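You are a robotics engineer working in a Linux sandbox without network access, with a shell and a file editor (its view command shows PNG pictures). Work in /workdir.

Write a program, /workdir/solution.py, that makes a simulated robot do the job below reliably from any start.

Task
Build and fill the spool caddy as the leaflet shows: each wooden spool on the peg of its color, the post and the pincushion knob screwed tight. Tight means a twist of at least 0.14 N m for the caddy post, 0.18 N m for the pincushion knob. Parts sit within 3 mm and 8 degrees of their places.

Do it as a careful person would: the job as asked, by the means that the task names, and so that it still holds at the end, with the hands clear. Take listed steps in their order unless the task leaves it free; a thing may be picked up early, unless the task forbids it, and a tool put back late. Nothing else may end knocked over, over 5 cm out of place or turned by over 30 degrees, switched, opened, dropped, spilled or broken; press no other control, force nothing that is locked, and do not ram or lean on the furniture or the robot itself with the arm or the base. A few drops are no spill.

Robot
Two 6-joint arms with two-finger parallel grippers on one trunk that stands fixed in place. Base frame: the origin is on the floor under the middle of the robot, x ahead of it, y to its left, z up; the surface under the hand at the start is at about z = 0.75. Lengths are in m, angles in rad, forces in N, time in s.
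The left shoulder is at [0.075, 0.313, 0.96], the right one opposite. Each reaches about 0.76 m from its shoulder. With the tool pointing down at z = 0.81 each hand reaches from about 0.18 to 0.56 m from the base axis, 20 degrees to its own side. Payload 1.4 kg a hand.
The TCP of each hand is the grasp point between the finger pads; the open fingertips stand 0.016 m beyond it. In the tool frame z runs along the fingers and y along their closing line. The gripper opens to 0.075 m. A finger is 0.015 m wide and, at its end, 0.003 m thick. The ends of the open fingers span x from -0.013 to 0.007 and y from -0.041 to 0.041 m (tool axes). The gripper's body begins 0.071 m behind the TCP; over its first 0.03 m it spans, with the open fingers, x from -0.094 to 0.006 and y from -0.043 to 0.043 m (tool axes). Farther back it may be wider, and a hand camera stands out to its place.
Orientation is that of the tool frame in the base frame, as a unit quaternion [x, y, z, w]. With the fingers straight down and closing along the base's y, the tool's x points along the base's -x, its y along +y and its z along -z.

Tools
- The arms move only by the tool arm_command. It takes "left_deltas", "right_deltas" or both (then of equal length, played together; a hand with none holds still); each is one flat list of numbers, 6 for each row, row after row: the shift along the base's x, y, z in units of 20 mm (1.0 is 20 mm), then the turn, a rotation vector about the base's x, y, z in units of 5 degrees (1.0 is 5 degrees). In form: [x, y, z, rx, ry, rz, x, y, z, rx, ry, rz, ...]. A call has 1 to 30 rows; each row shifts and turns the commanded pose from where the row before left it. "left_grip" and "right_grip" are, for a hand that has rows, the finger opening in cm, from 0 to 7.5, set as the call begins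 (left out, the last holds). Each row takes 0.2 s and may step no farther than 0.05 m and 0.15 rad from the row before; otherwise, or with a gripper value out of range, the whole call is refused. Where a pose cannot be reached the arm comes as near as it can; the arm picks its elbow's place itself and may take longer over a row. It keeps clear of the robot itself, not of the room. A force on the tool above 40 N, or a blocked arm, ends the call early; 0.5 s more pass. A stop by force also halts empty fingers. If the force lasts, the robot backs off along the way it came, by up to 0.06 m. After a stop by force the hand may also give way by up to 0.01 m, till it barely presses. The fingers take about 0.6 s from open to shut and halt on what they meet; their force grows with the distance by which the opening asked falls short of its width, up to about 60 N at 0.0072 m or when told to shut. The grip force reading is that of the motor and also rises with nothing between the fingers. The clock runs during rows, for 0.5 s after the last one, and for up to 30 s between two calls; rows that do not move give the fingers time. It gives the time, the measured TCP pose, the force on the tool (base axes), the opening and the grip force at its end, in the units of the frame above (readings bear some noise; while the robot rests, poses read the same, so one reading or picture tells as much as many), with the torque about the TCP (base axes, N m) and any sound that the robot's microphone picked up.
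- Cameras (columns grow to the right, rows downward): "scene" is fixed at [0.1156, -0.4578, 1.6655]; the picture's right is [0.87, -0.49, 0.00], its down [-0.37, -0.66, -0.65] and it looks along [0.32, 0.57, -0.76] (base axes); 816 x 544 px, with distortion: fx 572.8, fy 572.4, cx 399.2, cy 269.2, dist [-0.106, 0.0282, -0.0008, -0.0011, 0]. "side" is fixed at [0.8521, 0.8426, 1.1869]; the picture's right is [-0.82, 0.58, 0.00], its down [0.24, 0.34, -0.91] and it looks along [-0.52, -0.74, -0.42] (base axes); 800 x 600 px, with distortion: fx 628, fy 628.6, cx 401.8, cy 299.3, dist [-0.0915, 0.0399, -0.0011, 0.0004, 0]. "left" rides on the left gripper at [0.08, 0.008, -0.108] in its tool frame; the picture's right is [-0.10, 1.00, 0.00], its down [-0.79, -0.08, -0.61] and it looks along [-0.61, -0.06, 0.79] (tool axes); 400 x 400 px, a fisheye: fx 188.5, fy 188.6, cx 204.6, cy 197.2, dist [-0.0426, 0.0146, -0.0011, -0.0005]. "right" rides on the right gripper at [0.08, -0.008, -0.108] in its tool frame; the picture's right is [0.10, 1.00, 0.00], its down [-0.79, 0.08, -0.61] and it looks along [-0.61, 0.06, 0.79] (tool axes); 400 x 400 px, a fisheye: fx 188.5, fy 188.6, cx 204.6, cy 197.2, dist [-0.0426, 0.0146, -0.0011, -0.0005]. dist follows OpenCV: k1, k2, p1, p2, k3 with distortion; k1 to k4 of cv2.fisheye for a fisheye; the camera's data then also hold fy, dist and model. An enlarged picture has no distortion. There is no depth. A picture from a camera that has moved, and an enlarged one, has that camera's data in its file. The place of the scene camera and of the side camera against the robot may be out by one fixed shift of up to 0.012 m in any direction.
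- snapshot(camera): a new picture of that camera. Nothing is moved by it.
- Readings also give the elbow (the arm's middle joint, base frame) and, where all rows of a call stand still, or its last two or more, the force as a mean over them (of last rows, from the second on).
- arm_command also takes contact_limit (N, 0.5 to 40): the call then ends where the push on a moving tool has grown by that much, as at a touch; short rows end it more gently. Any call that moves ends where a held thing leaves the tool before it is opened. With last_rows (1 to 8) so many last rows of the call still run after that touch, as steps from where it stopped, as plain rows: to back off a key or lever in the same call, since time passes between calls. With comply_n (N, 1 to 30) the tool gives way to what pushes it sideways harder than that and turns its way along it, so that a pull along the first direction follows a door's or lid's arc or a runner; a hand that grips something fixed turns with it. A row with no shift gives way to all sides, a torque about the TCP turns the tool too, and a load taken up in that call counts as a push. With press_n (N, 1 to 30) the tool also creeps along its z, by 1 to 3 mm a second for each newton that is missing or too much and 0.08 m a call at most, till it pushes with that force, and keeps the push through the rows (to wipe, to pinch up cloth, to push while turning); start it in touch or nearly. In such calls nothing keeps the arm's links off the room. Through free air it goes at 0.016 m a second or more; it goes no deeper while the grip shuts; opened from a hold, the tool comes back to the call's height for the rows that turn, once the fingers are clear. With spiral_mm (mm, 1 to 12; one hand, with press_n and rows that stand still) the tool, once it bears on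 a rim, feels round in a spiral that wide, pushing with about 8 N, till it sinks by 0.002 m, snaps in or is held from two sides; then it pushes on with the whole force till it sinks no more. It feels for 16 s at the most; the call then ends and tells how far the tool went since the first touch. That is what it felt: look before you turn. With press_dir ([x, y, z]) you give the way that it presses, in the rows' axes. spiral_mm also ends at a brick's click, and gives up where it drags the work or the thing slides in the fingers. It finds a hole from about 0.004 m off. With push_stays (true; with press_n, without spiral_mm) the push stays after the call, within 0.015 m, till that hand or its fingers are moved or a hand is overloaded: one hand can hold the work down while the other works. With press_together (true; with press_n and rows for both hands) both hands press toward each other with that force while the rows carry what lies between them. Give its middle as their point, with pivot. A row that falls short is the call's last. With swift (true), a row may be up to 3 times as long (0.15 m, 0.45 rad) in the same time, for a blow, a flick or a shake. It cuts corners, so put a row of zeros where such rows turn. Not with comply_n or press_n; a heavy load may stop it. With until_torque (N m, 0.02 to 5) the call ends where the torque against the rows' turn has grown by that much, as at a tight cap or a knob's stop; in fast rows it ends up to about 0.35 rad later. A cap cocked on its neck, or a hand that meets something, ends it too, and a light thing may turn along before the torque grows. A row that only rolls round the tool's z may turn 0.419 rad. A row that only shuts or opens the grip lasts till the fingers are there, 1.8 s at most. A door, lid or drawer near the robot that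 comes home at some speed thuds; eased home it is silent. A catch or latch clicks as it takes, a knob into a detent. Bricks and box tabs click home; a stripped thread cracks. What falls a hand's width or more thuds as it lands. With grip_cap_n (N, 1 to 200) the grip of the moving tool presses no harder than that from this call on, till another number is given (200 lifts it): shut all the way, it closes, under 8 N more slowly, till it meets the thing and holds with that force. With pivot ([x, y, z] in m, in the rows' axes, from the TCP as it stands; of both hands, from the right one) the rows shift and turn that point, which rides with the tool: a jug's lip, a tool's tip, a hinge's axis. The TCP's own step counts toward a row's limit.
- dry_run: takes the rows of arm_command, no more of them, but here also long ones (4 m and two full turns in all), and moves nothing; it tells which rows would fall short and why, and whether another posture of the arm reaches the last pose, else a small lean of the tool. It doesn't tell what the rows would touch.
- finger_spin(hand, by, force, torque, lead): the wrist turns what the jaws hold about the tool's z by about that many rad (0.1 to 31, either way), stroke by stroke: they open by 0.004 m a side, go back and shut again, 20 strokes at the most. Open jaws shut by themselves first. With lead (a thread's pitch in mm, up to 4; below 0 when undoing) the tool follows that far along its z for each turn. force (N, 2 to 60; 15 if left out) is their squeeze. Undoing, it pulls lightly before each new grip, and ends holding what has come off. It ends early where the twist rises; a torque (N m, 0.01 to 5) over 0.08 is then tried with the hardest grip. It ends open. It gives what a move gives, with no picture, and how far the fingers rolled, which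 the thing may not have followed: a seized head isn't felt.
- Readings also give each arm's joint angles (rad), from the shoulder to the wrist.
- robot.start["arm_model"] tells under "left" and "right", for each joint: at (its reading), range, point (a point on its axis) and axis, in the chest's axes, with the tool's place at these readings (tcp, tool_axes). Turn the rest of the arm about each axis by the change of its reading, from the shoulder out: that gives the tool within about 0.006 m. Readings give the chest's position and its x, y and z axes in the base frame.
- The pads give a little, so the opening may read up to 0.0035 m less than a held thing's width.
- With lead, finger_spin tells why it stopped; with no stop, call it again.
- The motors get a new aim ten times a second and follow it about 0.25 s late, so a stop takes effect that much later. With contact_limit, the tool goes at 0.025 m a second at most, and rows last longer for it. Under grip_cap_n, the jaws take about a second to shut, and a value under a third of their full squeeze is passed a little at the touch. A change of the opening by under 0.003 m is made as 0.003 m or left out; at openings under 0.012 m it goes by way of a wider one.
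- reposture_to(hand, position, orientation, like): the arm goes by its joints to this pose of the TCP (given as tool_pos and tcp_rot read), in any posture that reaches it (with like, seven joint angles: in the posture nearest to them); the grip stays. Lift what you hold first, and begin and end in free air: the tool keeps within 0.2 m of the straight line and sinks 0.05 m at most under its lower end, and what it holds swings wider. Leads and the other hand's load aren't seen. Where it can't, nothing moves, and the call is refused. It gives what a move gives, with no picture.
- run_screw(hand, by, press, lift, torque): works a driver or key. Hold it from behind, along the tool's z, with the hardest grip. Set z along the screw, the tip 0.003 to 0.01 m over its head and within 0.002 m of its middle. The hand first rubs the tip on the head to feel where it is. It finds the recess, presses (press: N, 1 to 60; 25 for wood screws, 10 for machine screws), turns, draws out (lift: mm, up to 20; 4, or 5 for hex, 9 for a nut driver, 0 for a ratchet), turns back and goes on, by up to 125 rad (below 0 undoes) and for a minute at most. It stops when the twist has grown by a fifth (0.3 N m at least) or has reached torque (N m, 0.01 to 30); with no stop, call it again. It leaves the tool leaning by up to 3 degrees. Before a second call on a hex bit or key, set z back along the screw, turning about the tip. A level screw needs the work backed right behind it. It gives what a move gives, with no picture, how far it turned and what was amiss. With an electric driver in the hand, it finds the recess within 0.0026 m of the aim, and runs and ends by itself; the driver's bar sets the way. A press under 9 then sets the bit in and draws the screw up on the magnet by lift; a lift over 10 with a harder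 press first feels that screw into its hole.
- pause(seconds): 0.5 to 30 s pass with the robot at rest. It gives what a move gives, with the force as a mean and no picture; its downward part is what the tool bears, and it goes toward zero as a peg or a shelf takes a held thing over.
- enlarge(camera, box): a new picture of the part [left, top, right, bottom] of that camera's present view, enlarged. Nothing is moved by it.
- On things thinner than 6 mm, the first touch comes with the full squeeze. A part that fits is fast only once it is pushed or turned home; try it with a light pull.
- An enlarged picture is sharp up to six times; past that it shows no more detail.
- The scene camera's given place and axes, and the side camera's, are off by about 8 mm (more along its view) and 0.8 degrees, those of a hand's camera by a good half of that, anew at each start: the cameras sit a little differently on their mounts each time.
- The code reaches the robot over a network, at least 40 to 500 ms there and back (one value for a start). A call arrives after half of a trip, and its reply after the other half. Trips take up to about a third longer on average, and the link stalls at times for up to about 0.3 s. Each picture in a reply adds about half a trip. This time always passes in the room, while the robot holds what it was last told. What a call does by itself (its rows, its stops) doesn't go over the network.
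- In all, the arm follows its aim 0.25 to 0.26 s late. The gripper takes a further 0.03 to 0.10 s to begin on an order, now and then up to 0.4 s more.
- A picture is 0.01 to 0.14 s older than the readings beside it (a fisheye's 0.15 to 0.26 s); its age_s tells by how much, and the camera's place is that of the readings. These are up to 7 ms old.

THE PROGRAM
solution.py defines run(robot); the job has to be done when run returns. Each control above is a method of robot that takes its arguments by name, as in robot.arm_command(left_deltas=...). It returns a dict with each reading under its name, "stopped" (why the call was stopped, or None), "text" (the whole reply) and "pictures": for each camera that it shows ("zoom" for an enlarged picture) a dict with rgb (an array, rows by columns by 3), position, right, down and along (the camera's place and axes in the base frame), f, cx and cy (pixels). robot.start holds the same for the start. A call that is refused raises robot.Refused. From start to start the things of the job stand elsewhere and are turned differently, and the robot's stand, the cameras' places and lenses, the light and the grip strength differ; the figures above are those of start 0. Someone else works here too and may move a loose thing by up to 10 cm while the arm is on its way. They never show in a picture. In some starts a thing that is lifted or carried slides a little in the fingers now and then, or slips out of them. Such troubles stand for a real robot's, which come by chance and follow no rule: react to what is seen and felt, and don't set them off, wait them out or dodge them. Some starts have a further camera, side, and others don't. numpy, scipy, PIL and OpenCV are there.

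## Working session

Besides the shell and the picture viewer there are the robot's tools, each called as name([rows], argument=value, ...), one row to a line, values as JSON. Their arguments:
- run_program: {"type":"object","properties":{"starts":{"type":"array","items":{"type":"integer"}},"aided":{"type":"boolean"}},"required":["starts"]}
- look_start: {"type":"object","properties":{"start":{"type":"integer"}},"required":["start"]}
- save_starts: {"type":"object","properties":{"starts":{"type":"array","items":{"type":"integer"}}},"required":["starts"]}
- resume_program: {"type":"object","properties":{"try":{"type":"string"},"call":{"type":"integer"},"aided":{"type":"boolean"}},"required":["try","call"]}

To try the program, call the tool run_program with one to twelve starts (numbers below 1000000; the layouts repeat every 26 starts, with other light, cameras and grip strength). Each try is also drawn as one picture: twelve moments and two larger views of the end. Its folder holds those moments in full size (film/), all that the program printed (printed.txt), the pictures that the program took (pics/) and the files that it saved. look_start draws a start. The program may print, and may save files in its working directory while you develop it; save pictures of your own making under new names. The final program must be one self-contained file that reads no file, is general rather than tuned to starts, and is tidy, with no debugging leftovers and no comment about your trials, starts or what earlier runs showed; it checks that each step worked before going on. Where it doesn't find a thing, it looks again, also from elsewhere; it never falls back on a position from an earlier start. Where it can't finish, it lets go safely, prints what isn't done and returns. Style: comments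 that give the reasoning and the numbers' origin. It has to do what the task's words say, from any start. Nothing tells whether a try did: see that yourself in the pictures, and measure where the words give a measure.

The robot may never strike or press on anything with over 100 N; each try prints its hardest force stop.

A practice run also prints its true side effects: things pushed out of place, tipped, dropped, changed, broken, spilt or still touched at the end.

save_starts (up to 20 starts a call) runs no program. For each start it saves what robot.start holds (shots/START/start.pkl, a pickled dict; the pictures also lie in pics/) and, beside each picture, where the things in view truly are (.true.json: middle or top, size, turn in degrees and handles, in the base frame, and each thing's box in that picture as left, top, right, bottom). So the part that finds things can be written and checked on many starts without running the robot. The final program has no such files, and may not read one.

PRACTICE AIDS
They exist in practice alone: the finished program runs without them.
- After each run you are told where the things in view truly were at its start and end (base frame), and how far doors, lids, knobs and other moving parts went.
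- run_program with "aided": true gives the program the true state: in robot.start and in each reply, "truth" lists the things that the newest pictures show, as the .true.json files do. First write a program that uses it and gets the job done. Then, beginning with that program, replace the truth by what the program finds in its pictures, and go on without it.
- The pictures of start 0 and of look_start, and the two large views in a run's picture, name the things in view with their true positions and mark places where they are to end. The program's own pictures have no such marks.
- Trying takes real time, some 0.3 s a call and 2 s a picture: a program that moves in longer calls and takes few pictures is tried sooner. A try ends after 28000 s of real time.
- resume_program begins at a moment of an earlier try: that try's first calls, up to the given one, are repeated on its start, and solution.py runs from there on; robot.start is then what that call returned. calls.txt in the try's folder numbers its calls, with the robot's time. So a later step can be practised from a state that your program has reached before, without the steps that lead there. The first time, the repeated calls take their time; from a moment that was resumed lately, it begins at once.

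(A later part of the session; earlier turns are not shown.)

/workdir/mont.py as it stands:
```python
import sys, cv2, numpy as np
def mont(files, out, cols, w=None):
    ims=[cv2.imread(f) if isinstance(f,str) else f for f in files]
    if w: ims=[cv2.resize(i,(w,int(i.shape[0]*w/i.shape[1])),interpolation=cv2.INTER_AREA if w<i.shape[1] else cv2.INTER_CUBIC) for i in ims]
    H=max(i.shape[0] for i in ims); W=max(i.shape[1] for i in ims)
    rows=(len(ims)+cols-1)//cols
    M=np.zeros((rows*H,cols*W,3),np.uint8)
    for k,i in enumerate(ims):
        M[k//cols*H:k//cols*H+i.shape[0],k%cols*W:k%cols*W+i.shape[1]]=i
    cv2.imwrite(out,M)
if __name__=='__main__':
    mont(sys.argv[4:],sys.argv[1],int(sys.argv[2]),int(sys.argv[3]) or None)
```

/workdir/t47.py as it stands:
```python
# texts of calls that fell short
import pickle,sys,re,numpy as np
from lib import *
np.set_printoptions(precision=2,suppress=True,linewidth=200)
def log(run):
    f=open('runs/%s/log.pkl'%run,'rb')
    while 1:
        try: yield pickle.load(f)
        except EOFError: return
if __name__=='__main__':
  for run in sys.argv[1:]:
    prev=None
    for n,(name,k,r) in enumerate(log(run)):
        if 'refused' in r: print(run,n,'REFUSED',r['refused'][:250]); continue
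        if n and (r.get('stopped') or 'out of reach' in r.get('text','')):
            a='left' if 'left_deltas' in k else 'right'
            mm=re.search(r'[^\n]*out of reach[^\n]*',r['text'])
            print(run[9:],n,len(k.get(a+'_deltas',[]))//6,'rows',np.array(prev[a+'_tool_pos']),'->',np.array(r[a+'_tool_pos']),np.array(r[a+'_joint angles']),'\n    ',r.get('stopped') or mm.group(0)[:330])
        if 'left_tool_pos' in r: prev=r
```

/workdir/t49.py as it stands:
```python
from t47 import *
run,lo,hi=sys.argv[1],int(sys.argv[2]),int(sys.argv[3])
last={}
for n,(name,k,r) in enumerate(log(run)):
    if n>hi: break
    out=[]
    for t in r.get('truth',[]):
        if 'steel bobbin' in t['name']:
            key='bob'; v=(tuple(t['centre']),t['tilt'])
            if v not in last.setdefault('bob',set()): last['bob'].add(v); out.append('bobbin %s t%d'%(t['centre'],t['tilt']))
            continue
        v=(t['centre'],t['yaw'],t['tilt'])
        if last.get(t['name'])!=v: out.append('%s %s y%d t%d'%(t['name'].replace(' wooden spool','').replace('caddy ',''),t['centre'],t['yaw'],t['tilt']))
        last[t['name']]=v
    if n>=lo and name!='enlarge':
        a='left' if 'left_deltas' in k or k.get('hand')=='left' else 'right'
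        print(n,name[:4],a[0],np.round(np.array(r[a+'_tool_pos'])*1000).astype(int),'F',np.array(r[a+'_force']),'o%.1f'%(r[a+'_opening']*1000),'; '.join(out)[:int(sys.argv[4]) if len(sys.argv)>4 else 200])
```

```bash
cd /workdir; cat src/20_shapes.py; cat dev/opt.py dev/trace.py dev/log.py; cat build.py edit.py
```

```text
# ---------------------------------------------------------------------------------------------
# The kit. Every piece is made of turned bodies. Their profiles (radius and height in mm, from
# the foot up) were measured in enlarged pictures and are good to about 0.1 mm.
# ---------------------------------------------------------------------------------------------

class Shape:
    """Turned bodies with parallel axes: (x, y, [(radius, height, finish of the face up to there)])."""

    def __init__(self, *bodies):
        self.bodies, faces, rings, finish = bodies, [], [], []
        for x, y, profile in bodies:
            first = len(faces)
            for a, b in zip(profile, profile[1:]):
                faces.append((x, y, a[0], a[1], b[0], b[1]))
                finish.append(b[2])
            last = len(faces) - 1
            rings += [(x, y, p[0], p[1], max(first + i - 1, first), min(first + i, last))
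                      for i, p in enumerate(profile) if p[0] > 0]
        self.faces = np.array(faces) * MM
        self.rings, self.ring_faces = np.array(rings)[:, :4] * MM, np.array(rings)[:, 4:].astype(int)
        run = self.faces[:, 4:] - self.faces[:, 2:4]
        self.widths, self.normals = length(run), unit(run)[:, ::-1] * [1, -1]
        a, b = self.ring_faces.T
        self.finish = finish = np.array(finish)
        # A ring that is no outline shows well where the finish changes, faintly at a crease.
        creased = (self.normals[a] * self.normals[b]).sum(1) < 0.5
        self.ring_shows = np.where((finish[a] != finish[b]) | (a == b), 1.0, 0.3 * creased)
        self.height = self.rings[:, 3].max()
        self.radius = (length(self.rings[:, :2]) + self.rings[:, 2]).max()
        self.span = np.hypot(self.radius, self.height / 2)
        c, s = np.cos(np.arange(16) * np.pi / 8), np.sin(np.arange(16) * np.pi / 8)
        self.rims = np.vstack([np.c_[x + r * c, y + r * s, z + 0 * c] for x, y, r, z in self.rings])

    def middle(self, T):
        return T[..., :3, 3] + T[..., :3, 2] * self.height / 2

    def placed(self, middle, heading=0.0, tilt=0.0):
        """The pose that has its middle there and its axis leaning by tilt toward heading."""
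        return pose(position=middle) @ turn(2, heading) @ turn(1, tilt) @ shift(z=-self.height / 2)

    def around(self, T, margin):
        """Points that span the shape and a margin."""
        return ball(self.middle(T), self.span + margin)

    def moved(self, dx, dy, dz):
        """Its bodies, shifted (mm), to be built into another shape."""
        return [(x + dx, y + dy, [(r, z + dz, *finish) for r, z, *finish in profile]) for x, y, profile in self.bodies]

    def cast(self, eye, rays):
        """For each ray eye + t * ray: t and the face of its first hit (inf and -1 for a miss)."""
        x, y, r0, z0, r1, z1 = self.faces.T
        ex, ey = eye[0] - x, eye[1] - y
        dx, dy, dz = rays.T[..., None]
        flat = z1 == z0
        slope = (r1 - r0) / np.where(flat, 1, z1 - z0)
        r = r0 + slope * (eye[2] - z0)
        a, b = dx * dx + dy * dy - (slope * dz) ** 2, ex * dx + ey * dy - r * slope * dz
        with np.errstate(all='ignore'):
            t = (z0 - eye[2]) / dz
            off = np.hypot(ex + t * dx, ey + t * dy)
            hit = np.where(flat & (t > 0) & ((off - r0) * (off - r1) <= 0), t, np.inf)
            root = np.sqrt(b * b - a * (ex * ex + ey * ey - r * r))
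            for t in ((-b - root) / a, (-b + root) / a):
                z = eye[2] + t * dz
                hit = np.where(~flat & (t > 0) & (t < hit) & ((z - z0) * (z - z1) <= 0), t, hit)
        t = hit.min(1)
        return t, np.where(np.isfinite(t), hit.argmin(1), -1)

    def edges(self, eye, spacing):
        """Points, tangents and weights of the edges that show from eye."""
        def spread(counts):
            owner = np.repeat(np.arange(len(counts)), counts)
            return owner, (np.arange(len(owner)) - (np.cumsum(counts) - counts)[owner] + 0.5) / counts[owner]

        ring, part = spread(np.clip(2 * np.pi * self.rings[:, 2] / spacing, 10, 160).astype(int))
        x, y, r, z = self.rings[ring].T
        c, s = np.cos(2 * np.pi * part), np.sin(2 * np.pi * part)
        points, tangents = np.c_[x + r * c, y + r * s, z], np.c_[-s, c, 0 * c]
        sight = eye - points
        sight = np.c_[sight[:, 0] * c + sight[:, 1] * s, sight[:, 2]]
        front = (self.normals[self.ring_faces[ring]] * sight[:, None]).sum(2) > 0
        weights = np.where(front[:, 0] != front[:, 1], 1.0, front[:, 0] * self.ring_shows[ring])

        # The two straight outlines of each cone or cylinder face.
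        counts = np.maximum(1, np.round(self.widths / spacing)).astype(int) * (self.normals[:, 0] > 0.05)
        face, part = spread(counts)
        x, y, r0, z0, r1, z1 = self.faces[face].T
        graze = (r0 - self.normals[face, 1] / self.normals[face, 0] * (eye[2] - z0)) / np.hypot(eye[0] - x, eye[1] - y)
        for side in (-1, 1):
            angle = np.arctan2(eye[1] - y, eye[0] - x) + side * np.arccos(np.clip(graze, -1, 1))
            c, s, r = np.cos(angle), np.sin(angle), r0 + part * (r1 - r0)
            points = np.r_[points, np.c_[x + r * c, y + r * s, z0 + part * (z1 - z0)]]
            tangents = np.r_[tangents, unit(np.c_[(r1 - r0) * c, (r1 - r0) * s, z1 - z0])]
            weights = np.r_[weights, np.minimum(1, self.widths[face] / spacing) * (np.abs(graze) < 1)]
        points, tangents, weights = points[weights > 0], tangents[weights > 0], weights[weights > 0]
        open_ = (1 - self.cast(eye, points - eye)[0]) * length(points - eye) < 0.6 * MM
        return points[open_], tangents[open_], weights[open_]


# The leaflet's view from above: red in front, then these against the clock.
PEG_COLOURS = ('red', 'orange', 'yellow', 'green', 'blue', 'purple', 'white')
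PEGS = {colour: 66.0 * np.array([np.sin(2 * np.pi * i / 7), -np.cos(2 * np.pi * i / 7)])
        for i, colour in enumerate(PEG_COLOURS)}
PINS = [39.0 * np.array([np.cos(angle), np.sin(angle)]) for angle in np.array([45, 135, 225, -45]) * DEG]

BASE = Shape(
    (0, 0, [(0, -1), (83, -1, 'walnut'), (87.4, 3.4, 'walnut'), (87.75, 13.4, 'walnut'), (83.95, 20, 'walnut'),
            (0, 20, 'walnut')]),
    (0, 0, [(2.5, 20), (2.5, 32.8, 'steel'), (1.9, 33.8, 'steel'), (0, 33.8, 'steel')]),
    *[(*PEGS[colour], [(16.47, 20.1), (2.93, 20.1, colour), (2.93, 48.4, 'beech'), (2.45, 49.4, 'beech'),
                       (0, 49.4, 'beech')]) for colour in PEG_COLOURS])
POST = Shape((0, 0, [(0, 14), (3.2, 14, 'hole'), (3.2, 0, 'hole'), (14.92, 0, 'walnut'), (14.92, 14.85, 'walnut'),
                     (9, 20.1, 'walnut'), (11.97, 26.7, 'walnut'), (11.97, 57.5, 'walnut'), (9.1, 65.65, 'walnut'),
                     (13.92, 73.6, 'walnut'), (13.92, 79.7, 'walnut'), (2.95, 79.7, 'walnut'), (2.95, 108.4, 'steel'),
                     (2.1, 109.6, 'steel'), (0, 109.6, 'steel')]))
TIER = Shape(
    (0, 0, [(3.27, 0), (52.9, 0, 'walnut'), (52.9, 6.4, 'walnut'), (52.5, 6.8, 'walnut'), (13.33, 6.8, 'walnut'),
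            (13.33, 17.7, 'walnut'), (3.27, 17.7, 'walnut'), (3.27, 0, 'hole')]),
    *[(*pin, [(2.7, 6.8), (2.7, 19.2, 'beech'), (1.7, 20.8, 'beech'), (0, 20.8, 'beech')]) for pin in PINS])
KNOB = Shape((0, 0, [(0, 12), (3.2, 12, 'hole'), (3.2, 0, 'hole'), (15.8, 0, 'walnut'), (15.8, 13, 'walnut'),
                     (22.95, 17.7, 'walnut'), (22.95, 27.7, 'walnut'), (21.7, 31.7, 'cushion'), (19.75, 35.8, 'cushion'),
                     (14.4, 40.6, 'cushion'), (7.3, 43.8, 'cushion'), (0, 44.7, 'cushion')]))
THIMBLE = Shape((0, 0, [(0, 19), (6.3, 17, 'brass'), (8.4, 0, 'brass'), (9.55, 0, 'brass'), (9.55, 1.95, 'brass'),
                        (8.88, 3.3, 'brass'), (7.14, 17.6, 'brass'), (5, 20.85, 'brass'), (0, 20.85, 'brass')]))
BOBBIN = Shape((0, 0, [(3.1, 0), (10.29, 0, 'steel'), (10.29, 1.05, 'steel'), (9.39, 1.05, 'steel'), (9.39, 10.5, 'pink'),
                       (10.29, 10.5, 'steel'), (10.29, 11.55, 'steel'), (3.1, 11.55, 'steel'), (3.1, 0, 'hole')]))

# What a held part is lined up with, once the post is in the base and the tier on the post.
BASE_WITH_POST = Shape(*BASE.bodies, *POST.moved(0, 0, 20))
TIER_WITH_STUD = Shape(*TIER.bodies, *POST.moved(0, 0, -79.7))


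def spool_shape(colour):
    return Shape((0, 0, [(3.5, 0), (4.8, 0, 'beech'), (12.42, 0, colour), (14.5, 0, 'beech'), (14.86, 0.35, 'beech'),
                         (14.86, 2.3, 'beech'), (12.3, 5.1, 'beech'), (14.04, 5.1, colour), (14.04, 35.1, colour),
                         (12.3, 35.1, colour), (14.86, 37.9, 'beech'), (14.86, 39.85, 'beech'), (14.5, 40.2, 'beech'),
                         (12.42, 40.2, 'beech'), (4.8, 40.2, colour), (3.5, 40.2, 'beech'), (3.5, 0, 'hole')]))


@dataclass(eq=False)
class Kind:
    name: str
    shape: Shape
    colour: str                 # the finish by which it is spotted
    bulk: list                  # cylinders that hold it: (x, y, radius, from, to), in mm
    grips: list = ()            # where the pads may take it: (height, width) in mm, and the planner's cost for that
    girth: float = 0.0          # what the open fingers have to pass, in mm
    either_end: bool = False    # it is the same upside down
    support: float = 0.5        # share of its edges that a true sighting shows at least


# Grip heights keep the fingertips, which reach 8 mm below the pads' middle, off what the part stands on;
# the high, costly ones are for a hand that has to lie flat. Walnut on walnut and steel on the grey
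# table show few edges, hence the lower shares.
BASE_KIND = Kind('caddy base', BASE, 'walnut', [(0, 0, 88, 0, 19), (0, 0, 2.5, 20, 34)]
                 + [(*peg, 3, 20, 49.4) for peg in PEGS.values()])
POST_KIND = Kind('caddy post', POST, 'walnut', [(0, 0, 15, 0, 18), (0, 0, 12, 18, 70), (0, 0, 14, 70, 80), (0, 0, 3, 80, 110)],
                 [(48, 24, 0), (35, 24, 0.15), (76, 27.8, 0.3)], 30)
TIER_KIND = Kind('upper tier', TIER, 'walnut', [(0, 0, 53, 0, 5.8), (0, 0, 13.3, 6.8, 17.7)]
                 + [(*pin, 2.7, 6.8, 20.8) for pin in PINS], [(16.3, 26.7, 0)], 26.7, support=0.45)
KNOB_KIND = Kind('pincushion knob', KNOB, 'cushion', [(0, 0, 16, 0, 15), (0, 0, 23, 15, 33), (0, 0, 18, 33, 44)],
                 [(24, 45.9, 0), (28, 45.9, 0.8)], 46, support=0.35)
BOBBIN_KIND = Kind('bobbin', BOBBIN, 'pink', [(0, 0, 10.3, 0, 11.6)], [(9.5, 20.6, 0), (12, 20.6, 0.8)], 20.6, True, 0.4)
THIMBLE_KIND = Kind('thimble', THIMBLE, 'brass', [(0, 0, 9.5, 0, 4), (0, 0, 8.5, 4, 20.9)],
                    [(12, 16.2, 0), (10, 16.8, 0.15), (16, 15.2, 0.8)], 19)
SPOOL_KINDS = {colour: Kind(f'{colour} spool', spool_shape(colour), colour, [(0, 0, 14.9, 0, 40.2)],
                            [(27, 29.2, 0), (20, 28.6, 0.15), (34, 29.7, 0.3)], 29.7, True) for colour in PEG_COLOURS}


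class Outline:
    """Straight edges, as lines through lists of corners."""

    def __init__(self, *outlines):
        self.outlines = outlines

    def edges(self, eye, spacing):
        points, tangents = [], []
        for outline in self.outlines:
            for a, b in zip(outline, outline[1:]):
                count = int(np.clip(length(b - a) / spacing, 3, 14))
                points.append(a + np.linspace(0.15, 0.85, count)[:, None] * (b - a))
                tangents.append(np.tile(unit(b - a), (count, 1)))
        points = np.vstack(points)
        return points, np.vstack(tangents), np.ones(len(points))


SQUARE = np.array([(1, 1, 0), (1, -1, 0), (-1, -1, 0), (-1, 1, 0), (1, 1, 0)])

# The two square boards that parts come on. The larger one has three short pins along one side.
BOARD_HALVES, BOARD_HEIGHT = (0.095, 0.105), 0.009
BOARD_PINS = shift(np.array([-0.071, -0.021, 0.029]), -0.059, BOARD_HEIGHT)

# The leaflet: an A3 sheet that leans back on a stand.
SHEET = shift(z=0.0045) @ turn(1, -60 * DEG) @ shift(x=0.15)      # its middle, from that of its foot
SHEET_HALF = np.array([0.15, 0.21, 0.0])
SHEET_CORNERS = SQUARE * SHEET_HALF
LEAFLET = Outline(carry(SHEET, SHEET_CORNERS))

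# A finger's outline as the hand's own camera sees it, in the tool frame (mm, y from the pad):
# along the straight edge to the tip, and back along the flared edge.
FINGER = np.array([(6.7, 19.4, -40.9), (6.0, 7.82, -12.4), (5.9, 3.02, 14.1), (6.0, 2.04, 15.1),
                   (4.57, 0.25, 16.05), (-8.94, -0.07, 12.15), (-34.7, 0.8, -20.9)]) * MM


def both_fingers(points, opening):
    return [(points + [0, opening / 2, 0]) * [1, side, 1] for side in (-1, 1)]
MAX_SETBACKS, MAX_CLOCK = 9, 2900
_init = Rig.__init__
def _rig_init(s, robot):
    _init(s, robot)
    if int(round(robot.start['left_tool_pos'][0] * 1e4)) % 2 and 'side' in s.fixed:
        del s.fixed['side']; s.cameras.remove('side'); say('NO SIDE CAMERA')
Rig.__init__ = _rig_init
MAX_SETBACKS, RESUME, ONLY_SURVEY, MAX_CLOCK = 12, None, False, 3000
_U6 = np.repeat([1000, 1 / DEG], 3)
_N = {'setbacks': 0}
class Enough(BaseException): pass
def print(*a):
    say('PRINT', *a); builtins.print(*a)
    if str(a[0]).startswith('Setback'):
        _N['setbacks'] += 1
        if _N['setbacks'] >= MAX_SETBACKS: raise Enough()
def check_clock():
    if _OUT and _OUT[1].clock > MAX_CLOCK: raise Enough()
def after(cls, name):
    def deco(f):
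        old = getattr(cls, name) if cls else globals()[name]
        def new(*a, **k):
            t = time.process_time(); r = old(*a, **k); _N['cpu'] = time.process_time() - t; f(r, *a, **k); check_clock(); return r
        setattr(cls, name, new) if cls else globals().__setitem__(name, new)
    return deco
def short(part): return part.kind.name.replace(' spool', '').split()[-1]
def where(part): return 'none' if part.T is None else '%s t%.0f' % ((part.middle * 1000).round().astype(int), tilt_of(part.T) / DEG)
def vs_truth(look, part):
    truth = look.rig.robot.truth
    if 'caddy base' not in truth or part.T is None: return ''
    word = {'upper tier': 'tier', 'caddy post': 'post'}.get(part.kind.name, part.kind.name.split()[0])
    cands = [t for t in truth.values() if word in t['name'].split()]
    if not cands: return '?'
    b = truth['caddy base']; B = shift(*b['centre'][:2], TABLE) @ turn(2, b['yaw'] * DEG)
    p = carry(shift(*(B - look.world.base.T)[:3, 3]), part.middle[None])[0]
    t = min(cands, key=lambda t: length(p - t['centre']))
    return 'err %s t%d' % (((p - t['centre']) * 1000).round().astype(int), t['tilt'])
@after(Lookout, 'overview')
def _(r, s):
    w = s.world; rel = inverse(w.base.T) @ w.leaflet
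    say('overview base', w.base.T[:2, 3] * 1000, yaw_of(w.base.T) / DEG, 'true', [s.rig.robot.truth.get('caddy base', {}).get(k) for k in ('centre', 'yaw')], 'leaflet', w.leaflet[:2, 3] * 1000, yaw_of(w.leaflet) / DEG,
        'boards', [(b[:2, 3] * 1000).round().tolist() + [round(yaw_of(b) / DEG), h] for b, h in w.boards], 'true', [(t['centre'][:2], t['yaw']) for t in s.rig.robot.truth.values() if 'board' in t['name']])
@after(None, 'calibrate')
def _(r, arms, sightings, base):
    for arm, own in zip(arms, sightings):
        e = np.array([between(arm.true(q) @ arm.camera @ seen, r) * _U6 for q, seen, w in own])
        say('calib', arm.name, len(own), 'rms', np.sqrt((e ** 2).mean(0)), 'offset', arm.offset * 1000)
@after(Lookout, 'search')
def _(r, s, names=None, thorough=False):
    say('search', names, thorough, 'cpu', _N['cpu'], '; '.join('%s %s' % (short(p), vs_truth(s, p) or where(p)) for p in s.world.parts if not p.seat))
@after(Lookout, 'confirm')
def _(r, s, part, names):
    if not r: say('  GONE', short(part), where(part))
@after(Planner, 'next_step')
def _(r, s, part, limit):
    if not r: return say('plan', short(part), where(part), 'NONE')
    t = r.grasp.tool
    say('plan', short(part), where(part), r.grasp.arm.name, 'cost', float(r.cost), 'spin %.0f' % (r.spin / DEG) if r.spin else 'seat' if r.seat else 'stage %s t%.0f' % (r.goal[:2, 3], tilt_of(r.goal) / DEG),
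        'pitch %.0f open %.0f' % (np.arctan2(-t[2, 0], -t[2, 2]) / DEG, r.grasp.opening * 1000), 'q', r.grasp.arm.solve(t), 'cpu', _N['cpu'])
@after(Planner, 'adjusted')
def _(r, s, part, grasp, before):
    say('  hover', 'gone' if part.T is None else (part.middle - part.kind.shape.middle(before)) * 1000, where(part), 'ok' if r else 'REPLAN')
@after(Job, 'descend')
def _(r, s, arm, tool): say('  down err', between(tool, arm.tool)[:3] * 1000, 'F', arm.force)
@after(Lookout, 'in_hand')
def _(r, s, arm, part, held): say('  held', (r - held)[:3, 3] * 1000, 'swing %.1f' % (length((r - held)[:3, 2]) / DEG), 'open %.1f/%.1f' % (arm.opening * 1000, arm.grip * 1000), 'sup', _N.get('sup'))
@after(None, 'refit_held')
def _(r, *a): _N['sup'] = r and float(r.support)
@after(None, 'register')
def _(r, *a): _N['reg'] = _N.get('reg', '') + ('+' if r is not None else '-')
@after(Lookout, 'gauge')
def _(r, s, arm, part, seat, held=None):
    reg = _N.pop('reg', '')
    if r[0] is None: return say('  gauge NONE', reg)
    m = -misplacement(part, r[0], seat.pose) * _U6; R = turn(2, -heading_of(-arm.tool[:3, 0] + arm.tool[:3, 2]))[:3, :3]
    say('  gauge' if held is not None else '  inspect', R @ m[:3], 'lean', R @ m[3:], reg, 'sup', _N['sup'] if held is not None else '', 'dheld', (r[1] - held)[:3, 3] * 1000 if held is not None else '')
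@after(Rig, 'jog')
def _(r, s, arm, change, rows=1):
    _N.setdefault('jogs', []).append((''.join(str(j + 1) for j in np.nonzero(change)[0]), arm.tool.copy()))
@after(Rig, 'wiggle')
def _(r, s, arm, point, force):
    _N['jogs'][-1] = ('W', arm.tool.copy())
@after(Job, 'let_go')
def _(r, s, grasp):
    if [j for j in _N.pop('jogs', []) if j[0] == 'W']: say('  wiggled down')
@after(Job, 'enter')
def _(r, s, grasp, top): say('  enter', 'OK' if r else 'BLOCKED', _jogs(grasp, top))
def _jogs(grasp, top):
    sl = grasp.arm.slant(grasp.foot); out = []
    for name, tool in _N.pop('jogs', []):
        off = (tool @ grasp.held - top)[:3, 3]; out.append('%s:%.1f@%.0f' % (name, length((off - off[2] * sl)[:2]) * 1000, off[2] * 1000))
    return ' '.join(out)
@after(Job, 'aim')
def _(r, s, grasp, top, above=0): say('  aim', _jogs(grasp, top))
@after(Job, 'stroke')
def _(r, s, grasp, angle, press=0.0):
    tr = s.rig.robot.truth
    say('  stroke %.0f' % (angle / DEG), press, 'caddy %.1f' % (r / DEG), 'off', (s.world.base.T - grasp.tool @ PAD)[:2, 3] * 1000, 'drift', (s.world.base.T[:2, 3] - s.anchor[:2]) * 1000, [tr[k]['yaw'] for k in ('caddy base', 'caddy post', 'upper caddy tier', 'pincushion knob') if k in tr])
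@after(Job, 'persist')
def _(r, s, task, *a, **k):
    if r and a and isinstance(a[0], Thing): save_state(s.rig.robot, str(s.world.parts.index(a[0])), s)
    if r and task.__name__ == 'new' or task.__name__ == 'survey':
        save_state(s.rig.robot, 'survey', s)
        if ONLY_SURVEY: raise Enough()
@logged
def run(robot):
    try:
        if robot.start['clock'] > 1:
            job = load_state(robot, RESUME); Lookout.survey = lambda s: None
        else: job = Job(robot)
        _N['job'] = job
        job.run()
    except Enough: say('ENOUGH')
@after(Lookout, 'locate_tier')
def _(r, s):
    tr = s.rig.robot.truth
    say('  tier yaw rel %.1f' % (wrap(yaw_of(s.world.tier.T) - yaw_of(s.world.base.T), np.pi / 2) / DEG), [tr[k]['yaw'] for k in ('caddy base', 'upper caddy tier') if k in tr], 'abs %.1f' % (yaw_of(s.world.tier.T) / DEG))
@after(Lookout, 'still_seated')
def _(r, s, part):
    if not r: say('  NOT SEATED', short(part))
import pickle, time, traceback, io, sys, builtins
np.set_printoptions(precision=2, suppress=True, linewidth=220)
class Logged:
    """Wraps the robot: records every call for offline replay."""
    def __init__(s, robot):
        s.r = robot; s.start = robot.start; s.Refused = robot.Refused; s.f = open('log.pkl', 'wb'); s.n = 0; s.truth = {}
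        s.clock = robot.start['clock']; s.put('start', {}, robot.start)
    def put(s, name, k, r):
        r = dict(r); r['pictures'] = {c: {**p, 'rgb': cv2.imencode('.png', p['rgb'])[1]} for c, p in r.get('pictures', {}).items()}
        pickle.dump((name, k, r), s.f); s.f.flush(); s.clock = r.get('clock', s.clock); s.n += 1
        for t in r.get('truth', []): s.truth[t['name'] + (str(t['centre']) if 'bobbin' in t['name'] else '')] = t
    def __getattr__(s, name):
        def f(**k):
            try: r = getattr(s.r, name)(**k)
            except s.Refused as e:
                pickle.dump((name, k, {'refused': str(e)}), s.f); s.f.flush(); raise
            s.put(name, k, r); return r
        return f
_OUT, _REPLAY = [], []
def say(*a):
    line = ' '.join(('%.2f' % x if isinstance(x, float) else str(x)) for x in a)
    if _OUT: _OUT[0].write('[%d %.0f] ' % (_OUT[1].n, _OUT[1].clock) + line + '\n'); _OUT[0].flush()
    else: builtins.print('[%d]' % _REPLAY[0].n if _REPLAY else '', line)
def logged(main):
    def run(robot):
        if type(robot).__name__ == 'Replay': _REPLAY[:] = [robot]; return main(robot)
        r = Logged(robot); _OUT[:] = [open('say.txt', 'w'), r]; t = time.time()
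        try: main(r)
        except Exception: say(traceback.format_exc()); print(traceback.format_exc()[-700:])
        say('real time', time.time() - t)
    return run
def draw(view, items, k=2):
    im = cv2.resize(view.rgb[..., ::-1], None, fx=k, fy=k, interpolation=cv2.INTER_CUBIC)
    for shape, T in items:
        for u in visible_edges(view, shape, T, [i for i in items if i[1] is not T and hasattr(i[0], 'cast')], 5)[1]:
            cv2.circle(im, tuple(np.round(((u + 0.5) * k - 0.5) * 16).astype(int).tolist()), 14, (255, 255, 0), -1, cv2.LINE_AA, 4)
    return im


_KINDS = {k.name: k for k in [BASE_KIND, POST_KIND, TIER_KIND, KNOB_KIND, BOBBIN_KIND, THIMBLE_KIND, *SPOOL_KINDS.values()]}
class _P(pickle.Pickler):
    def persistent_id(s, o):
        if o is s.robot: return 'robot'
        if isinstance(o, Kind): return 'k:' + o.name
        if isinstance(o, np.ndarray) and o.dtype == np.uint8 and o.ndim == 3: return 'z:%d,%d,%d' % o.shape
        if isinstance(o, (type, Shape, type(say))):
            for k, v in globals().items():
                if v is o and k[0] != '_': return 'g:' + k
class _U(pickle.Unpickler):
    def persistent_load(s, k):
        return s.robot if k == 'robot' else _KINDS[k[2:]] if k[0] == 'k' else np.zeros(eval(k[2:]), np.uint8) if k[0] == 'z' else globals()[k[2:]]
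def save_state(robot, name, state):
    if not _OUT: return
    with open('state_%s.pkl' % name, 'wb') as f:
        p = _P(f); p.robot = robot; p.dump(state)
    say('STATE', name, 'after call', robot.n - 1)
def load_state(robot, path):
    u = _U(open(path, 'rb')); u.robot = robot; return u.load()
import sys, glob
parts=sorted(glob.glob('src/*.py'))
skip=[a[1:] for a in sys.argv[1:] if a.startswith('-')]
text=''.join(open(p).read() for p in parts if not any(s in p for s in skip))
open('lib.py','w').write(text)
extra=[a for a in sys.argv[1:] if not a.startswith('-')]
open('solution.py','w').write(text+''.join('\n'+open(p).read() for p in extra))
print(len(text.splitlines()),'lines')
def sub(p, *pairs):
    p='/workdir/src/'+p if '/' not in p else p
    s=open(p).read()
    for a,b in pairs:
        assert s.count(a)==1,(p,a,s.count(a))
        s=s.replace(a,b)
    open(p,'w').write(s)
def swap(p, start, end, new):
    """replace from start marker up to (not including) end marker"""
    p='/workdir/src/'+p if '/' not in p else p
    s=open(p).read(); assert s.count(start)==1,(start,s.count(start)); a=s.index(start); b=s.index(end,a+1) if end else len(s)
    open(p,'w').write(s[:a]+new+s[b:])
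```

```bash
cd /workdir; sed -n 95,128p src/60_planning.py; ls; ls runs 2>/dev/null | tail; cat t51.py; cat sy
```

```text
        poses = (shift(z=rises)[:, None] @ tools).reshape(-1, 4, 4)
        gap = clearances(arm, poses, hand_balls(opening), [*own, *solids], 9 * MM).reshape(len(rises), len(tools), -1).min(0)
        ground = np.array([len(half) == 3 and T[2, 2] > 0.99 for T, half in solids])
        costs = (1 - gap[:, len(own):] / (9 * MM)) ** 2 @ np.where(ground, 0.3, 2.5)
        gap[:, len(own):] += self.slack + slack
        return np.where(gap.min(1) > 0.5 * MM, costs, np.inf)

    def blindness(self, arm, tools, points, solids):
        """Cost of the camera's view of these points: how many stretches of the sight line are barred."""
        eyes = (tools @ arm.camera)[:, :3, 3]
        line = eyes[:, None] + np.linspace(0.2, 0.85, 8)[:, None] * (points - eyes)[:, None]
        return 1.5 * np.any([distances(line, solid).min(1) < 2 * MM for solid in solids], 0)

    def grasps(self, part, T):
        """For each arm and each way that the part can sit in its hand, the best grasp at T."""
        best = {}
        for arm in self.arms:
            solids, own = self.solids(arm, part), solids_of(part.kind, T)
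            # At the edge of the arm's reach the pads may, as a last resort, only just pass the part's middle.
            inward = (arm.mount - T[:3, 3]) * [1, 1, 0]
            shortfalls = (0.0, 0.15) if 0.68 < length(inward) < REACH else (0.0,)
            for (tools, gripped, widths, liking, girth), short in product(ways_to_take(part.kind, T), shortfalls):
                tools = pose(position=short * part.kind.girth * MM * unit(inward)) @ tools
                helds = inverse(tools) @ gripped
                costs = self.strain(arm, tools) + liking + 20 * short + self.whim * self.dice.random(len(tools))
                for failed in self.barred:
                    costs += 2.0 * ((length((tools - failed)[:, :3, 3]) < 0.02) & (length((tools - failed)[:, :3, 2]) < 25 * DEG))
                able = np.nonzero(costs < np.inf)[0]
                if not len(able):
                    continue
                # The fingers flare toward the palm, where they could catch a neighbour as they shut.
                shut = gaps(tools[able], finger_balls(widths.min()), [solid for solid in solids if len(solid[1]) == 2], MM).min(1)
                costs[able] += np.where(shut + self.slack > 0, 0, np.inf)
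                costs[able] += 0.5 * self.blindness(arm, shift(z=HOVER) @ tools[able], part.kind.shape.middle(T), solids)
a.txt
bak
build.py
cal.pkl
cal2.pkl
cal3.pkl
cal4.pkl
cmds.py
colours.pkl
colours.py
dev
dump.py
e1.py
e2.py
e3.py
e4.py
edit.py
ev.py
exp
fake.py
fingcal.py
fk.txt
hunt.pkl
l1.txt
l2.txt
lab.py
lab2.py
lay.py
leaf.py
leaf2.py
lf
lib.py
mont.py
partcal.py
partcal2.py
partobs.pkl
pics
pics.py
pk.py
pk2.py
rec
replay.py
rp.py
runs
seat.pkl
shapecal.py
shapefit.py
shifts.pkl
shots
show.py
solution.py
src
start0
state_cal4.pkl
stiff.py
sy
t1.py
t10.py
t11.py
t12.py
t13.py
t13a.txt
t13b.txt
t14.py
t15.py
t16.py
t17.py
t18.py
t19.py
t2.py
t20.py
t21.py
t22.py
t23.py
t24.py
t25.py
t26.py
t27.py
t28.py
t29.py
t3.py
t30.py
t31.py
t32.py
t33.py
t34.py
t35.py
t36.py
t37.py
t38.py
t39.py
t4.py
t40.py
t41.py
t42.py
t43.py
t44.py
t45.py
t46.py
t47.py
t48.py
t49.py
t5.py
t50.py
t51.py
t52.py
t53.py
t54.py
t55.py
t56.py
t57.py
t58.py
t59.py
t6.py
t60.py
t61.py
t62.py
t63.py
t64.py
t65.py
t66.py
t67.py
t68.py
t69.py
t7.py
t8.py
t9.py
v
views.py
wh
wh_res.pkl
wh_rows.pkl
030_start53
030_start54
030_start56
030_start58
030_start59
030_start61
030_start63
030_start65
031_start10
032_start10
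# final state of runs from the last truths
from t47 import *
import glob
for run in sys.argv[1:]:
    last={};first={}
    for n,(name,k,r) in enumerate(log(run)):
        for t in r.get('truth',[]): last[t['name']]=t; first.setdefault(t['name'],t)
    tier,th,b=last['upper caddy tier'],last['brass thimble'],last['caddy base']
    d=np.array(th['centre'][:2])-tier['centre'][:2]; a=wrap(heading_of(d)-np.radians(tier['yaw'])-np.pi/4,np.pi/2)
    print(run,'thimble radial %.1f tang %.1f'%(length(d)*1000-39,a*39),'t',th['tilt'],'tier-base',round(wrap((tier['yaw']-b['yaw']),90)),'base moved',(np.array(b['centre'])-first['caddy base']['centre'])[:2]*1000,round(wrap(b['yaw']-first['caddy base']['yaw'],360)),'knob z',last['pincushion knob']['centre'][2])
#!/bin/bash
# sy run start from to : compact log between two call numbers
grep -v "overview\|calib\|STATE" runs/$1_start$2/say.txt | sed 's/  */ /g; s/\[ /[/g; s/ \]/]/g; s/ cpu [0-9.]*//; s/ dheld.*//' | awk -v a=$3 -v b=$4 '{n=substr($1,2)+0; if(n>=a&&n<=b)print}' | cut -c1-${5:-130}
```

```bash
cd /workdir; echo 38; ./sy 030 38 555 700 170; echo; ./sy 030 38 1000 1075 170
```

```text
38
[555 1109] enter OK 2:0.3@-4 W:1.9@-11
[562 1116] inspect [0.07 -0.31 -0.35] lean [0.06 -0.01 0.] ++++ sup
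[562 1116] plan white [398 40 765] t90 left cost 3.81 spin 90 pitch -40 open 75 q [-0.97 1.19 -0.49 1.22 0.55 1.05]
[565 1135] down err [0.4 -0.11 1.02] F [0.1 1.2 3.]
[570 1148] stroke 94 0.00 caddy 92.4 off [-0.34 -0.12] drift [-0.02 0.87] [105.0, 31.0, -45.0, -111.0]
[571 1154] plan white [398 40 765] t90 left cost 3.79 seat pitch -40 open 75 q [-0.97 1.19 -0.49 1.22 0.55 1.05]
[576 1169] hover [-0.74 0.23 0.07] [397 41 765] t90 ok
[577 1174] down err [0.05 -0.02 0.86] F [0.8 0.5 2.9]
[580 1178] PRINT Setback: the white spool is not to be seen in the hand.
[587 1203] down err [5.94 -1.98 5.93] F [-0.1 1.7 7.9]
[597 1215] GONE white [400 200 770] t0
[614 1215] search None False white err [1 -2 1] t90; purple err [-2 -3 0] t0; blue err [-1 -2 0] t0; tier err [2 1 0] t0; knob err [2 -2 0] t0; bobbin err [1 1 0] t0; bob
[614 1215] plan white [488 194 765] t90 left cost 3.29 spin 135 pitch 48 open 44 q [-0.48 0.89 -0.08 0.83 0.77 -1.62]
[617 1264] down err [1.05 -1.06 0.97] F [1.1 0.6 3.4]
[622 1278] stroke 110 0.00 caddy 109.4 off [0.58 -1.01] drift [1.96 0.41] [-4.0, -78.0, -45.0, -111.0]
[627 1290] stroke 30 0.00 caddy 27.9 off [0.54 -0.07] drift [-1.01 2.92] [-32.0, -106.0, -45.0, -111.0]
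[628 1294] plan white [488 194 765] t90 left cost 3.66 seat pitch 48 open 44 q [-0.5 0.9 -0.09 0.85 0.77 -1.64]
[634 1302] hover [-0.1 -1.42 -0.02] [488 193 765] t90 ok
[635 1309] down err [-1.18 1.11 -1.39] F [-2.1 3.7 2.6]
[638 1314] held [-1.14 -0.35 1.41] swing 0.7 open 29.0/20.7 sup 0.85
[641 1325] held [0.05 0.04 -0.06] swing 0.1 open 29.0/20.7 sup 0.94
[643 1325] gauge [0.07 -1.44 42.06] lean [0. 0.07 0.] ++ sup 0.95
[649 1339] aim 236:1.1@4 3:0.9@6 3:1.2@6 3:1.2@6 3:1.2@6 3:0.6@5
[651 1339] gauge [-1.19 3.32 34.78] lean [-1.41 -0.42 0.] ++ sup 0.92
[652 1343] aim 256:0.5@3
[655 1350] enter OK 2:0.9@-3 W:3.3@-9
[661 1356] inspect [0.14 -0.42 -0.39] lean [0.14 -0.06 0.] +++ sup
[661 1356] plan purple [299 499 779] t0 left cost 0.14 seat pitch 35 open 44 q [0.7 0.15 1.04 -0.21 -0.04 0.02]
[665 1372] hover [0.01 0.55 0.] [299 500 779] t0 ok
[667 1377] PRINT Setback: the left arm was stopped: it cannot go on that way.
[678 1384] plan purple [299 500 779] t0 left cost 0.69 seat pitch 35 open 44 q [0.52 0.26 0.83 0.16 0.48 -0.95]
[681 1406] hover [0.68 -0.28 0.] [300 499 779] t0 ok
[682 1411] down err [-0.56 -0.22 -0.2] F [-1. 1. 4.1]
[685 1415] held [-1.15 -0.12 -0.34] swing 0.4 open 28.6/20.2 sup 0.83
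[687 1420] held [0.06 0.05 0.03] swing 0.2 open 28.6/20.2 sup 0.76
[691 1420] gauge [-2.11 -0.51 41.58] lean [0.04 0.62 0.] ++++ sup 0.82
[693 1429] aim 235:2.5@3 236:0.4@5
[697 1429] gauge [1.22 -1.7 33.43] lean [1.39 0.62 0.] ++++ sup 0.83
[697 1429] aim 
[700 1441] enter OK 2:0.3@-4 W:2.8@-10

[1001 2181] aim 235:4.3@5 235:1.4@2 23:1.2@3 16:0.8@3 1:0.8@3
[1003 2181] gauge [-0.11 -0.95 17.01] lean [3.01 -2.04 0.] ++ sup 0.77
[1006 2186] gauge [-5.04 -1.27 19.44] lean [0.65 -0.03 0.] ++ sup 0.73
[1013 2200] aim 235:3.8@5 23:2.7@5 23:2.2@4 23:2.2@5 3:1.7@4 3:1.7@4 3:1.6@4
[1014 2202] enter OK 2:0.3@-7
[1021 2209] inspect [-0.3 0.03 -0.11] lean [0.06 -0.47 0.] ++++ sup
[1021 2209] plan bobbin [709 -12 761] t88 NONE
[1021 2209] PRINT Setback: no hand can get at the bobbin.
[1025 2243] tier yaw rel -0.1 [109.0, 109.0] abs 109.7
[1027 2243] plan bobbin [709 -12 761] t88 right cost 10.41 stage [0.23 0.16] t90 pitch 56 open 23 q [0.41 1.43 -0.97 0.16 0.02 0.]
[1031 2293] hover [5.43 1.49 -0.21] [715 -11 760] t90 REPLAN
[1031 2293] plan bobbin [715 -11 760] t90 NONE
[1031 2293] plan bobbin [715 -11 760] t90 NONE
[1031 2293] PRINT Setback: no hand can get at the bobbin.
[1035 2304] tier yaw rel -0.1 [109.0, 109.0] abs 109.7
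[1037 2304] plan bobbin [715 -11 760] t90 NONE
[1037 2304] plan bobbin [715 -11 760] t90 NONE
[1037 2304] PRINT Setback: no hand can get at the bobbin.
[1039 2304] tier yaw rel -0.1 [109.0, 109.0] abs 109.7
[1041 2304] plan bobbin [715 -11 760] t90 right cost 11.11 stage [0.23 0.16] t90 pitch 58 open 30 q [0.42 1.44 -0.97 0.11 -0.07 0.06]
[1045 2364] hover [-0.02 -0.06 -0.01] [715 -11 760] t90 ok
[1046 2368] down err [1.6 1.06 4.24] F [-3.5 -0.2 5.1]
[1049 2372] held [1.5 0.22 -0.46] swing 2.0 open 11.0/2.6 sup 0.92
[1051 2380] held [0.19 -0.02 -0.37] swing 0.2 open 11.0/2.6 sup 0.76
[1052 2384] down err [-0.76 0.94 1.53] F [-0.5 1.1 3.2]
[1054 2388] plan bobbin [240 160 760] t90 left cost 3.57 spin 90 pitch -40 open 35 q [-0.19 0.84 0.36 0.96 -0.5 -0.57]
[1058 2410] down err [0.6 -0.34 0.79] F [1. 0.5 2.9]
[1063 2423] stroke 94 0.00 caddy 91.7 off [0.49 -0.57] drift [0.75 -0.57] [18.0, -56.0, 17.0, -57.0]
[1064 2428] plan bobbin [240 160 760] t90 left cost 3.20 seat pitch -40 open 35 q [-0.19 0.84 0.36 0.96 -0.5 -0.57]
[1066 2437] hover [-0.45 -0.43 0.01] [240 160 760] t90 ok
[1067 2441] down err [0.16 -0.48 2.29] F [2.9 1.6 5.2]
[1070 2445] held [1.02 -0.01 -1.1] swing 0.2 open 19.3/11.6 sup 0.86
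[1072 2453] held [0.05 0.01 -0.14] swing 0.1 open 19.3/11.6 sup 0.74
[1073 2453] gauge [-5.9 0.83 28.06] lean [0.3 -0.11 0.] + sup 0.76
```

```bash
cd /workdir; echo 53; ./sy 030 53 700 800 170; echo 15; ./sy 030 15 0 40 170; ./sy 030 15 990 1060 170; echo 0; ./sy 030 0 590 650 170
```

```text
53
[701 1275] stroke 49 0.00 caddy 46.6 off [-1.66 3.25] drift [1.32 6.59] [-29.0, -117.0, 150.0, 147.0]
[702 1279] plan thimble [709 -133 760] t0 right cost 2.43 seat pitch 50 open 33 q [0.2 1.23 -0.65 0.05 0.3 -0.18]
[705 1290] hover [-2.13 -1.01 0.] [707 -134 760] t0 ok
[706 1293] down err [-0.38 -0.47 1.58] F [-2.1 1. 2.8]
[709 1296] held [1.1 0.2 2.58] swing 0.9 open 14.8/7.2 sup 0.83
[711 1302] held [0.47 -0.04 0.36] swing 1.8 open 14.4/7.2 sup 0.67
[712 1302] gauge [-6.14 0.45 27.19] lean [-0.41 2.52 0.] + sup 0.86
[714 1305] gauge [-3.76 -3.03 23.81] lean [0.12 0.81 0.] + sup 0.83
[716 1308] aim 235:2.8@9 3:0.5@3
[717 1308] gauge [1.01 -0.82 17.52] lean [0.9 -0.17 0.] + sup 0.82
[720 1313] aim 36:3.4@26 3:0.5@20 2:0.6@20
[722 1315] gauge [-1.09 -0.5 1.07] lean [1.66 1.39 0.] + sup 0.83
[727 1322] aim 2:1.6@-0 256:0.9@16 236:1.2@16 23:1.4@16 23:0.4@14 2:0.5@20
[729 1324] gauge [0.04 0.46 3.72] lean [0.37 -3.93 0.] + sup 0.77
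[732 1327] PRINT Setback: the upper tier is not where it was.
[736 1335] tier yaw rel -0.8 [-29.0, 150.0] abs -30.4
[739 1354] down err [0.88 -0.63 0.93] F [1.3 0.7 3.5]
[744 1363] stroke 69 2.00 caddy 66.0 off [-0.96 1.76] drift [0.72 3.73] [-96.0, 176.0, 84.0, 80.0]
[749 1373] tier yaw rel -0.8 [-96.0, 84.0] abs -96.9
[760 1373] PRINT The caddy is built and filled.
[760 1373] real time 3127.67
15
[1 0] NO SIDE CAMERA
[18 24] PRINT Setback: the left hand has no clear way.
[992 1796] down err [0.59 -0.82 0.97] F [2. 0.8 2.7]
[997 1810] stroke 110 0.00 caddy 108.8 off [-1.37 -0.9] drift [-0.16 -2.76] [-54.0, -93.0, 127.0, -124.0]
[1002 1821] stroke 30 0.00 caddy 28.7 off [0.21 2.57] drift [2.45 8.] [-82.0, -121.0, 98.0, -153.0]
[1003 1825] plan thimble [527 195 826] t64 left cost 3.13 seat pitch 40 open 33 q [-0.06 0.72 -0.06 0.62 -0.64 0.96]
[1006 1834] GONE thimble [527 195 826] t64
[1041 1834] search None False thimble err [7 51 9] t0
[1041 1834] hover [-155.74 -371.19 -55.77] [371 -176 770] t83 REPLAN
[1041 1834] plan thimble [371 -176 770] t83 right cost 1.24 seat pitch -30 open 33 q [0.64 0.96 -0.13 1.13 -0.29 -0.55]
[1045 1865] hover [-9.17 -52.76 -9.75] [362 -229 760] t0 REPLAN
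[1045 1865] plan thimble [362 -229 760] t0 right cost 1.01 seat pitch 40 open 33 q [0.44 0.24 1.11 -0.37 -0.47 0.67]
[1047 1877] hover [2.27 1.23 0.] [364 -227 760] t0 ok
[1048 1880] down err [1.02 0.23 -0.86] F [0.1 2.4 4.2]
[1051 1884] held [0.91 -0.12 -1.33] swing 0.5 open 16.7/7.2 sup 1.00
[1053 1889] held [0.58 0.02 -0.82] swing 0.4 open 16.7/7.2 sup 0.87
[1054 1889] gauge [-2.79 -0.87 30.14] lean [0.13 0.01 0.] + sup 0.94
[1056 1894] aim 236:0.9@7 3:0.2@5
[1057 1894] gauge [1.77 -0.25 18.38] lean [1.06 0.02 0.] + sup 0.87
0
[590 769] aim 235:2.0@4 23:1.8@5 236:1.3@4 6:0.4@4
[593 775] enter OK 2:0.1@-2 W:3.2@-9
[599 780] inspect [-0.09 -0.46 -0.35] lean [0.01 -0.08 0.] +++ sup
[599 780] plan blue [613 439 774] t19 left cost 1.10 seat pitch 35 open 44 q [0.15 1.12 -0.67 0.7 0.5 -0.91]
[602 787] hover [0. 0. 0.] [613 439 774] t19 ok
[603 794] down err [0.39 0.72 -0.27] F [1.9 0.3 2.2]
[604 795] PRINT Setback: the fingers missed the blue spool.
[628 802] search None True blue err [-4 2 0] t0; tier err [2 -1 0] t0; knob err [3 1 0] t0; bobbin err [3 -1 0] t0; bobbin err [3 -1 0] t0; bobbin err [1 4 0] t0; thimble
[628 802] plan blue [627 461 770] t0 left cost 0.33 seat pitch 45 open 44 q [0.27 0.89 -0.08 -0.11 0.04 -0.01]
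[630 820] hover [-1.01 2.32 0.] [626 464 770] t0 ok
[631 823] down err [1.41 1.15 2.24] F [-1.2 1.1 3.6]
[634 826] held [0.15 0.29 0.08] swing 1.2 open 28.1/20.2 sup 0.80
[637 835] held [-0. -0.07 0.1] swing 0.0 open 28.1/20.2 sup 0.73
[640 835] gauge [0.7 1.38 43.98] lean [-0.53 -0.85 0.] +++ sup 0.82
[645 843] aim 236:3.3@2 23:2.2@2 36:2.0@3 3:1.4@3 3:0.7@4
[648 843] gauge [0.12 0.24 32.56] lean [-0.62 0.25 0.] +++ sup 0.83
```

```bash
cd /workdir; cat pics.py | head -40; python3 t49.py 030_start38 570 615 200 | head -30; python3 pics.py 030_start38 574-586
```

```text
# montage of logged pictures: pics.py run call call ...
import sys,cv2,numpy as np
from replay import *
from mont import mont
import glob
L=load('runs/'+sys.argv[1]); ims=[]
for a in sys.argv[2:]:
    for n in (range(int(a.split('-')[0]),int(a.split('-')[1])+1) if '-' in a else [int(a)]):
        if n<len(L) and L[n][0]=='enlarge':
            im=np.ascontiguousarray(unpack(L[n][2])['pictures']['zoom']['rgb'][...,::-1]); cv2.putText(im,'%d %s'%(n,L[n][1]['camera']),(3,22),0,0.8,(0,255,255),2); ims.append(im)
mont(ims,'v/pics.png',min(len(ims),4),min(400,1400//min(len(ims),4)))
570 arm_ l [515 290 899] F [-1.5  0.9 -3.3] o48.4 
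571 arm_ l [436 137 852] F [-8.1  7.1 -0.3] o75.1 
572 arm_ l [386  34 814] F [ 0.8 -0.6  3.1] o75.1 
576 arm_ l [386  34 769] F [0.8 0.5 2.9] o75.1 
577 arm_ l [386  34 769] F [ 0.9 -0.5  3.3] o47.9 white [0.393, 0.036, 0.765] y-167 t90
578 arm_ l [390  36 816] F [-0.7 -0.3 -3.3] o47.9 white [0.393, 0.035, 0.81] y-166 t90
580 arm_ l [390  36 817] F [-0.5  0.3 -3. ] o47.9 white [0.394, 0.035, 0.811] y-166 t90
581 arm_ l [390  37 850] F [-0.2 -0.8 -4. ] o47.9 white [0.394, 0.035, 0.845] y-166 t90
584 arm_ l [403 154 858] F [ 4.4 -4.  -0.2] o47.9 white [0.408, 0.153, 0.853] y176 t150
585 arm_ l [388 193 800] F [ 1.  -0.3  5.3] o47.9 white [0.395, 0.195, 0.798] y-169 t135
586 arm_ l [394 191 775] F [-0.1  1.7  7.9] o47.9 white [0.401, 0.193, 0.775] y-167 t135
587 arm_ l [394 191 775] F [1.2 1.5 7.7] o47.9 
588 arm_ l [392 197 816] F [ 0.  -0.8 -5.2] o47.9 white [0.398, 0.197, 0.814] y-166 t136
589 arm_ l [392 197 816] F [-0.5 -0.5 -3.4] o60.8 white [0.488, 0.187, 0.765] y154 t90
590 arm_ l [392 197 862] F [-0.2  0.1 -4.9] o60.8 white [0.485, 0.188, 0.764] y154 t90
591 arm_ l [ 277  404 1043] F [ 0.3 -1.8 -4.1] o60.8 
614 arm_ l [514 290 896] F [1.3 0.4 2.9] o47.9 
```

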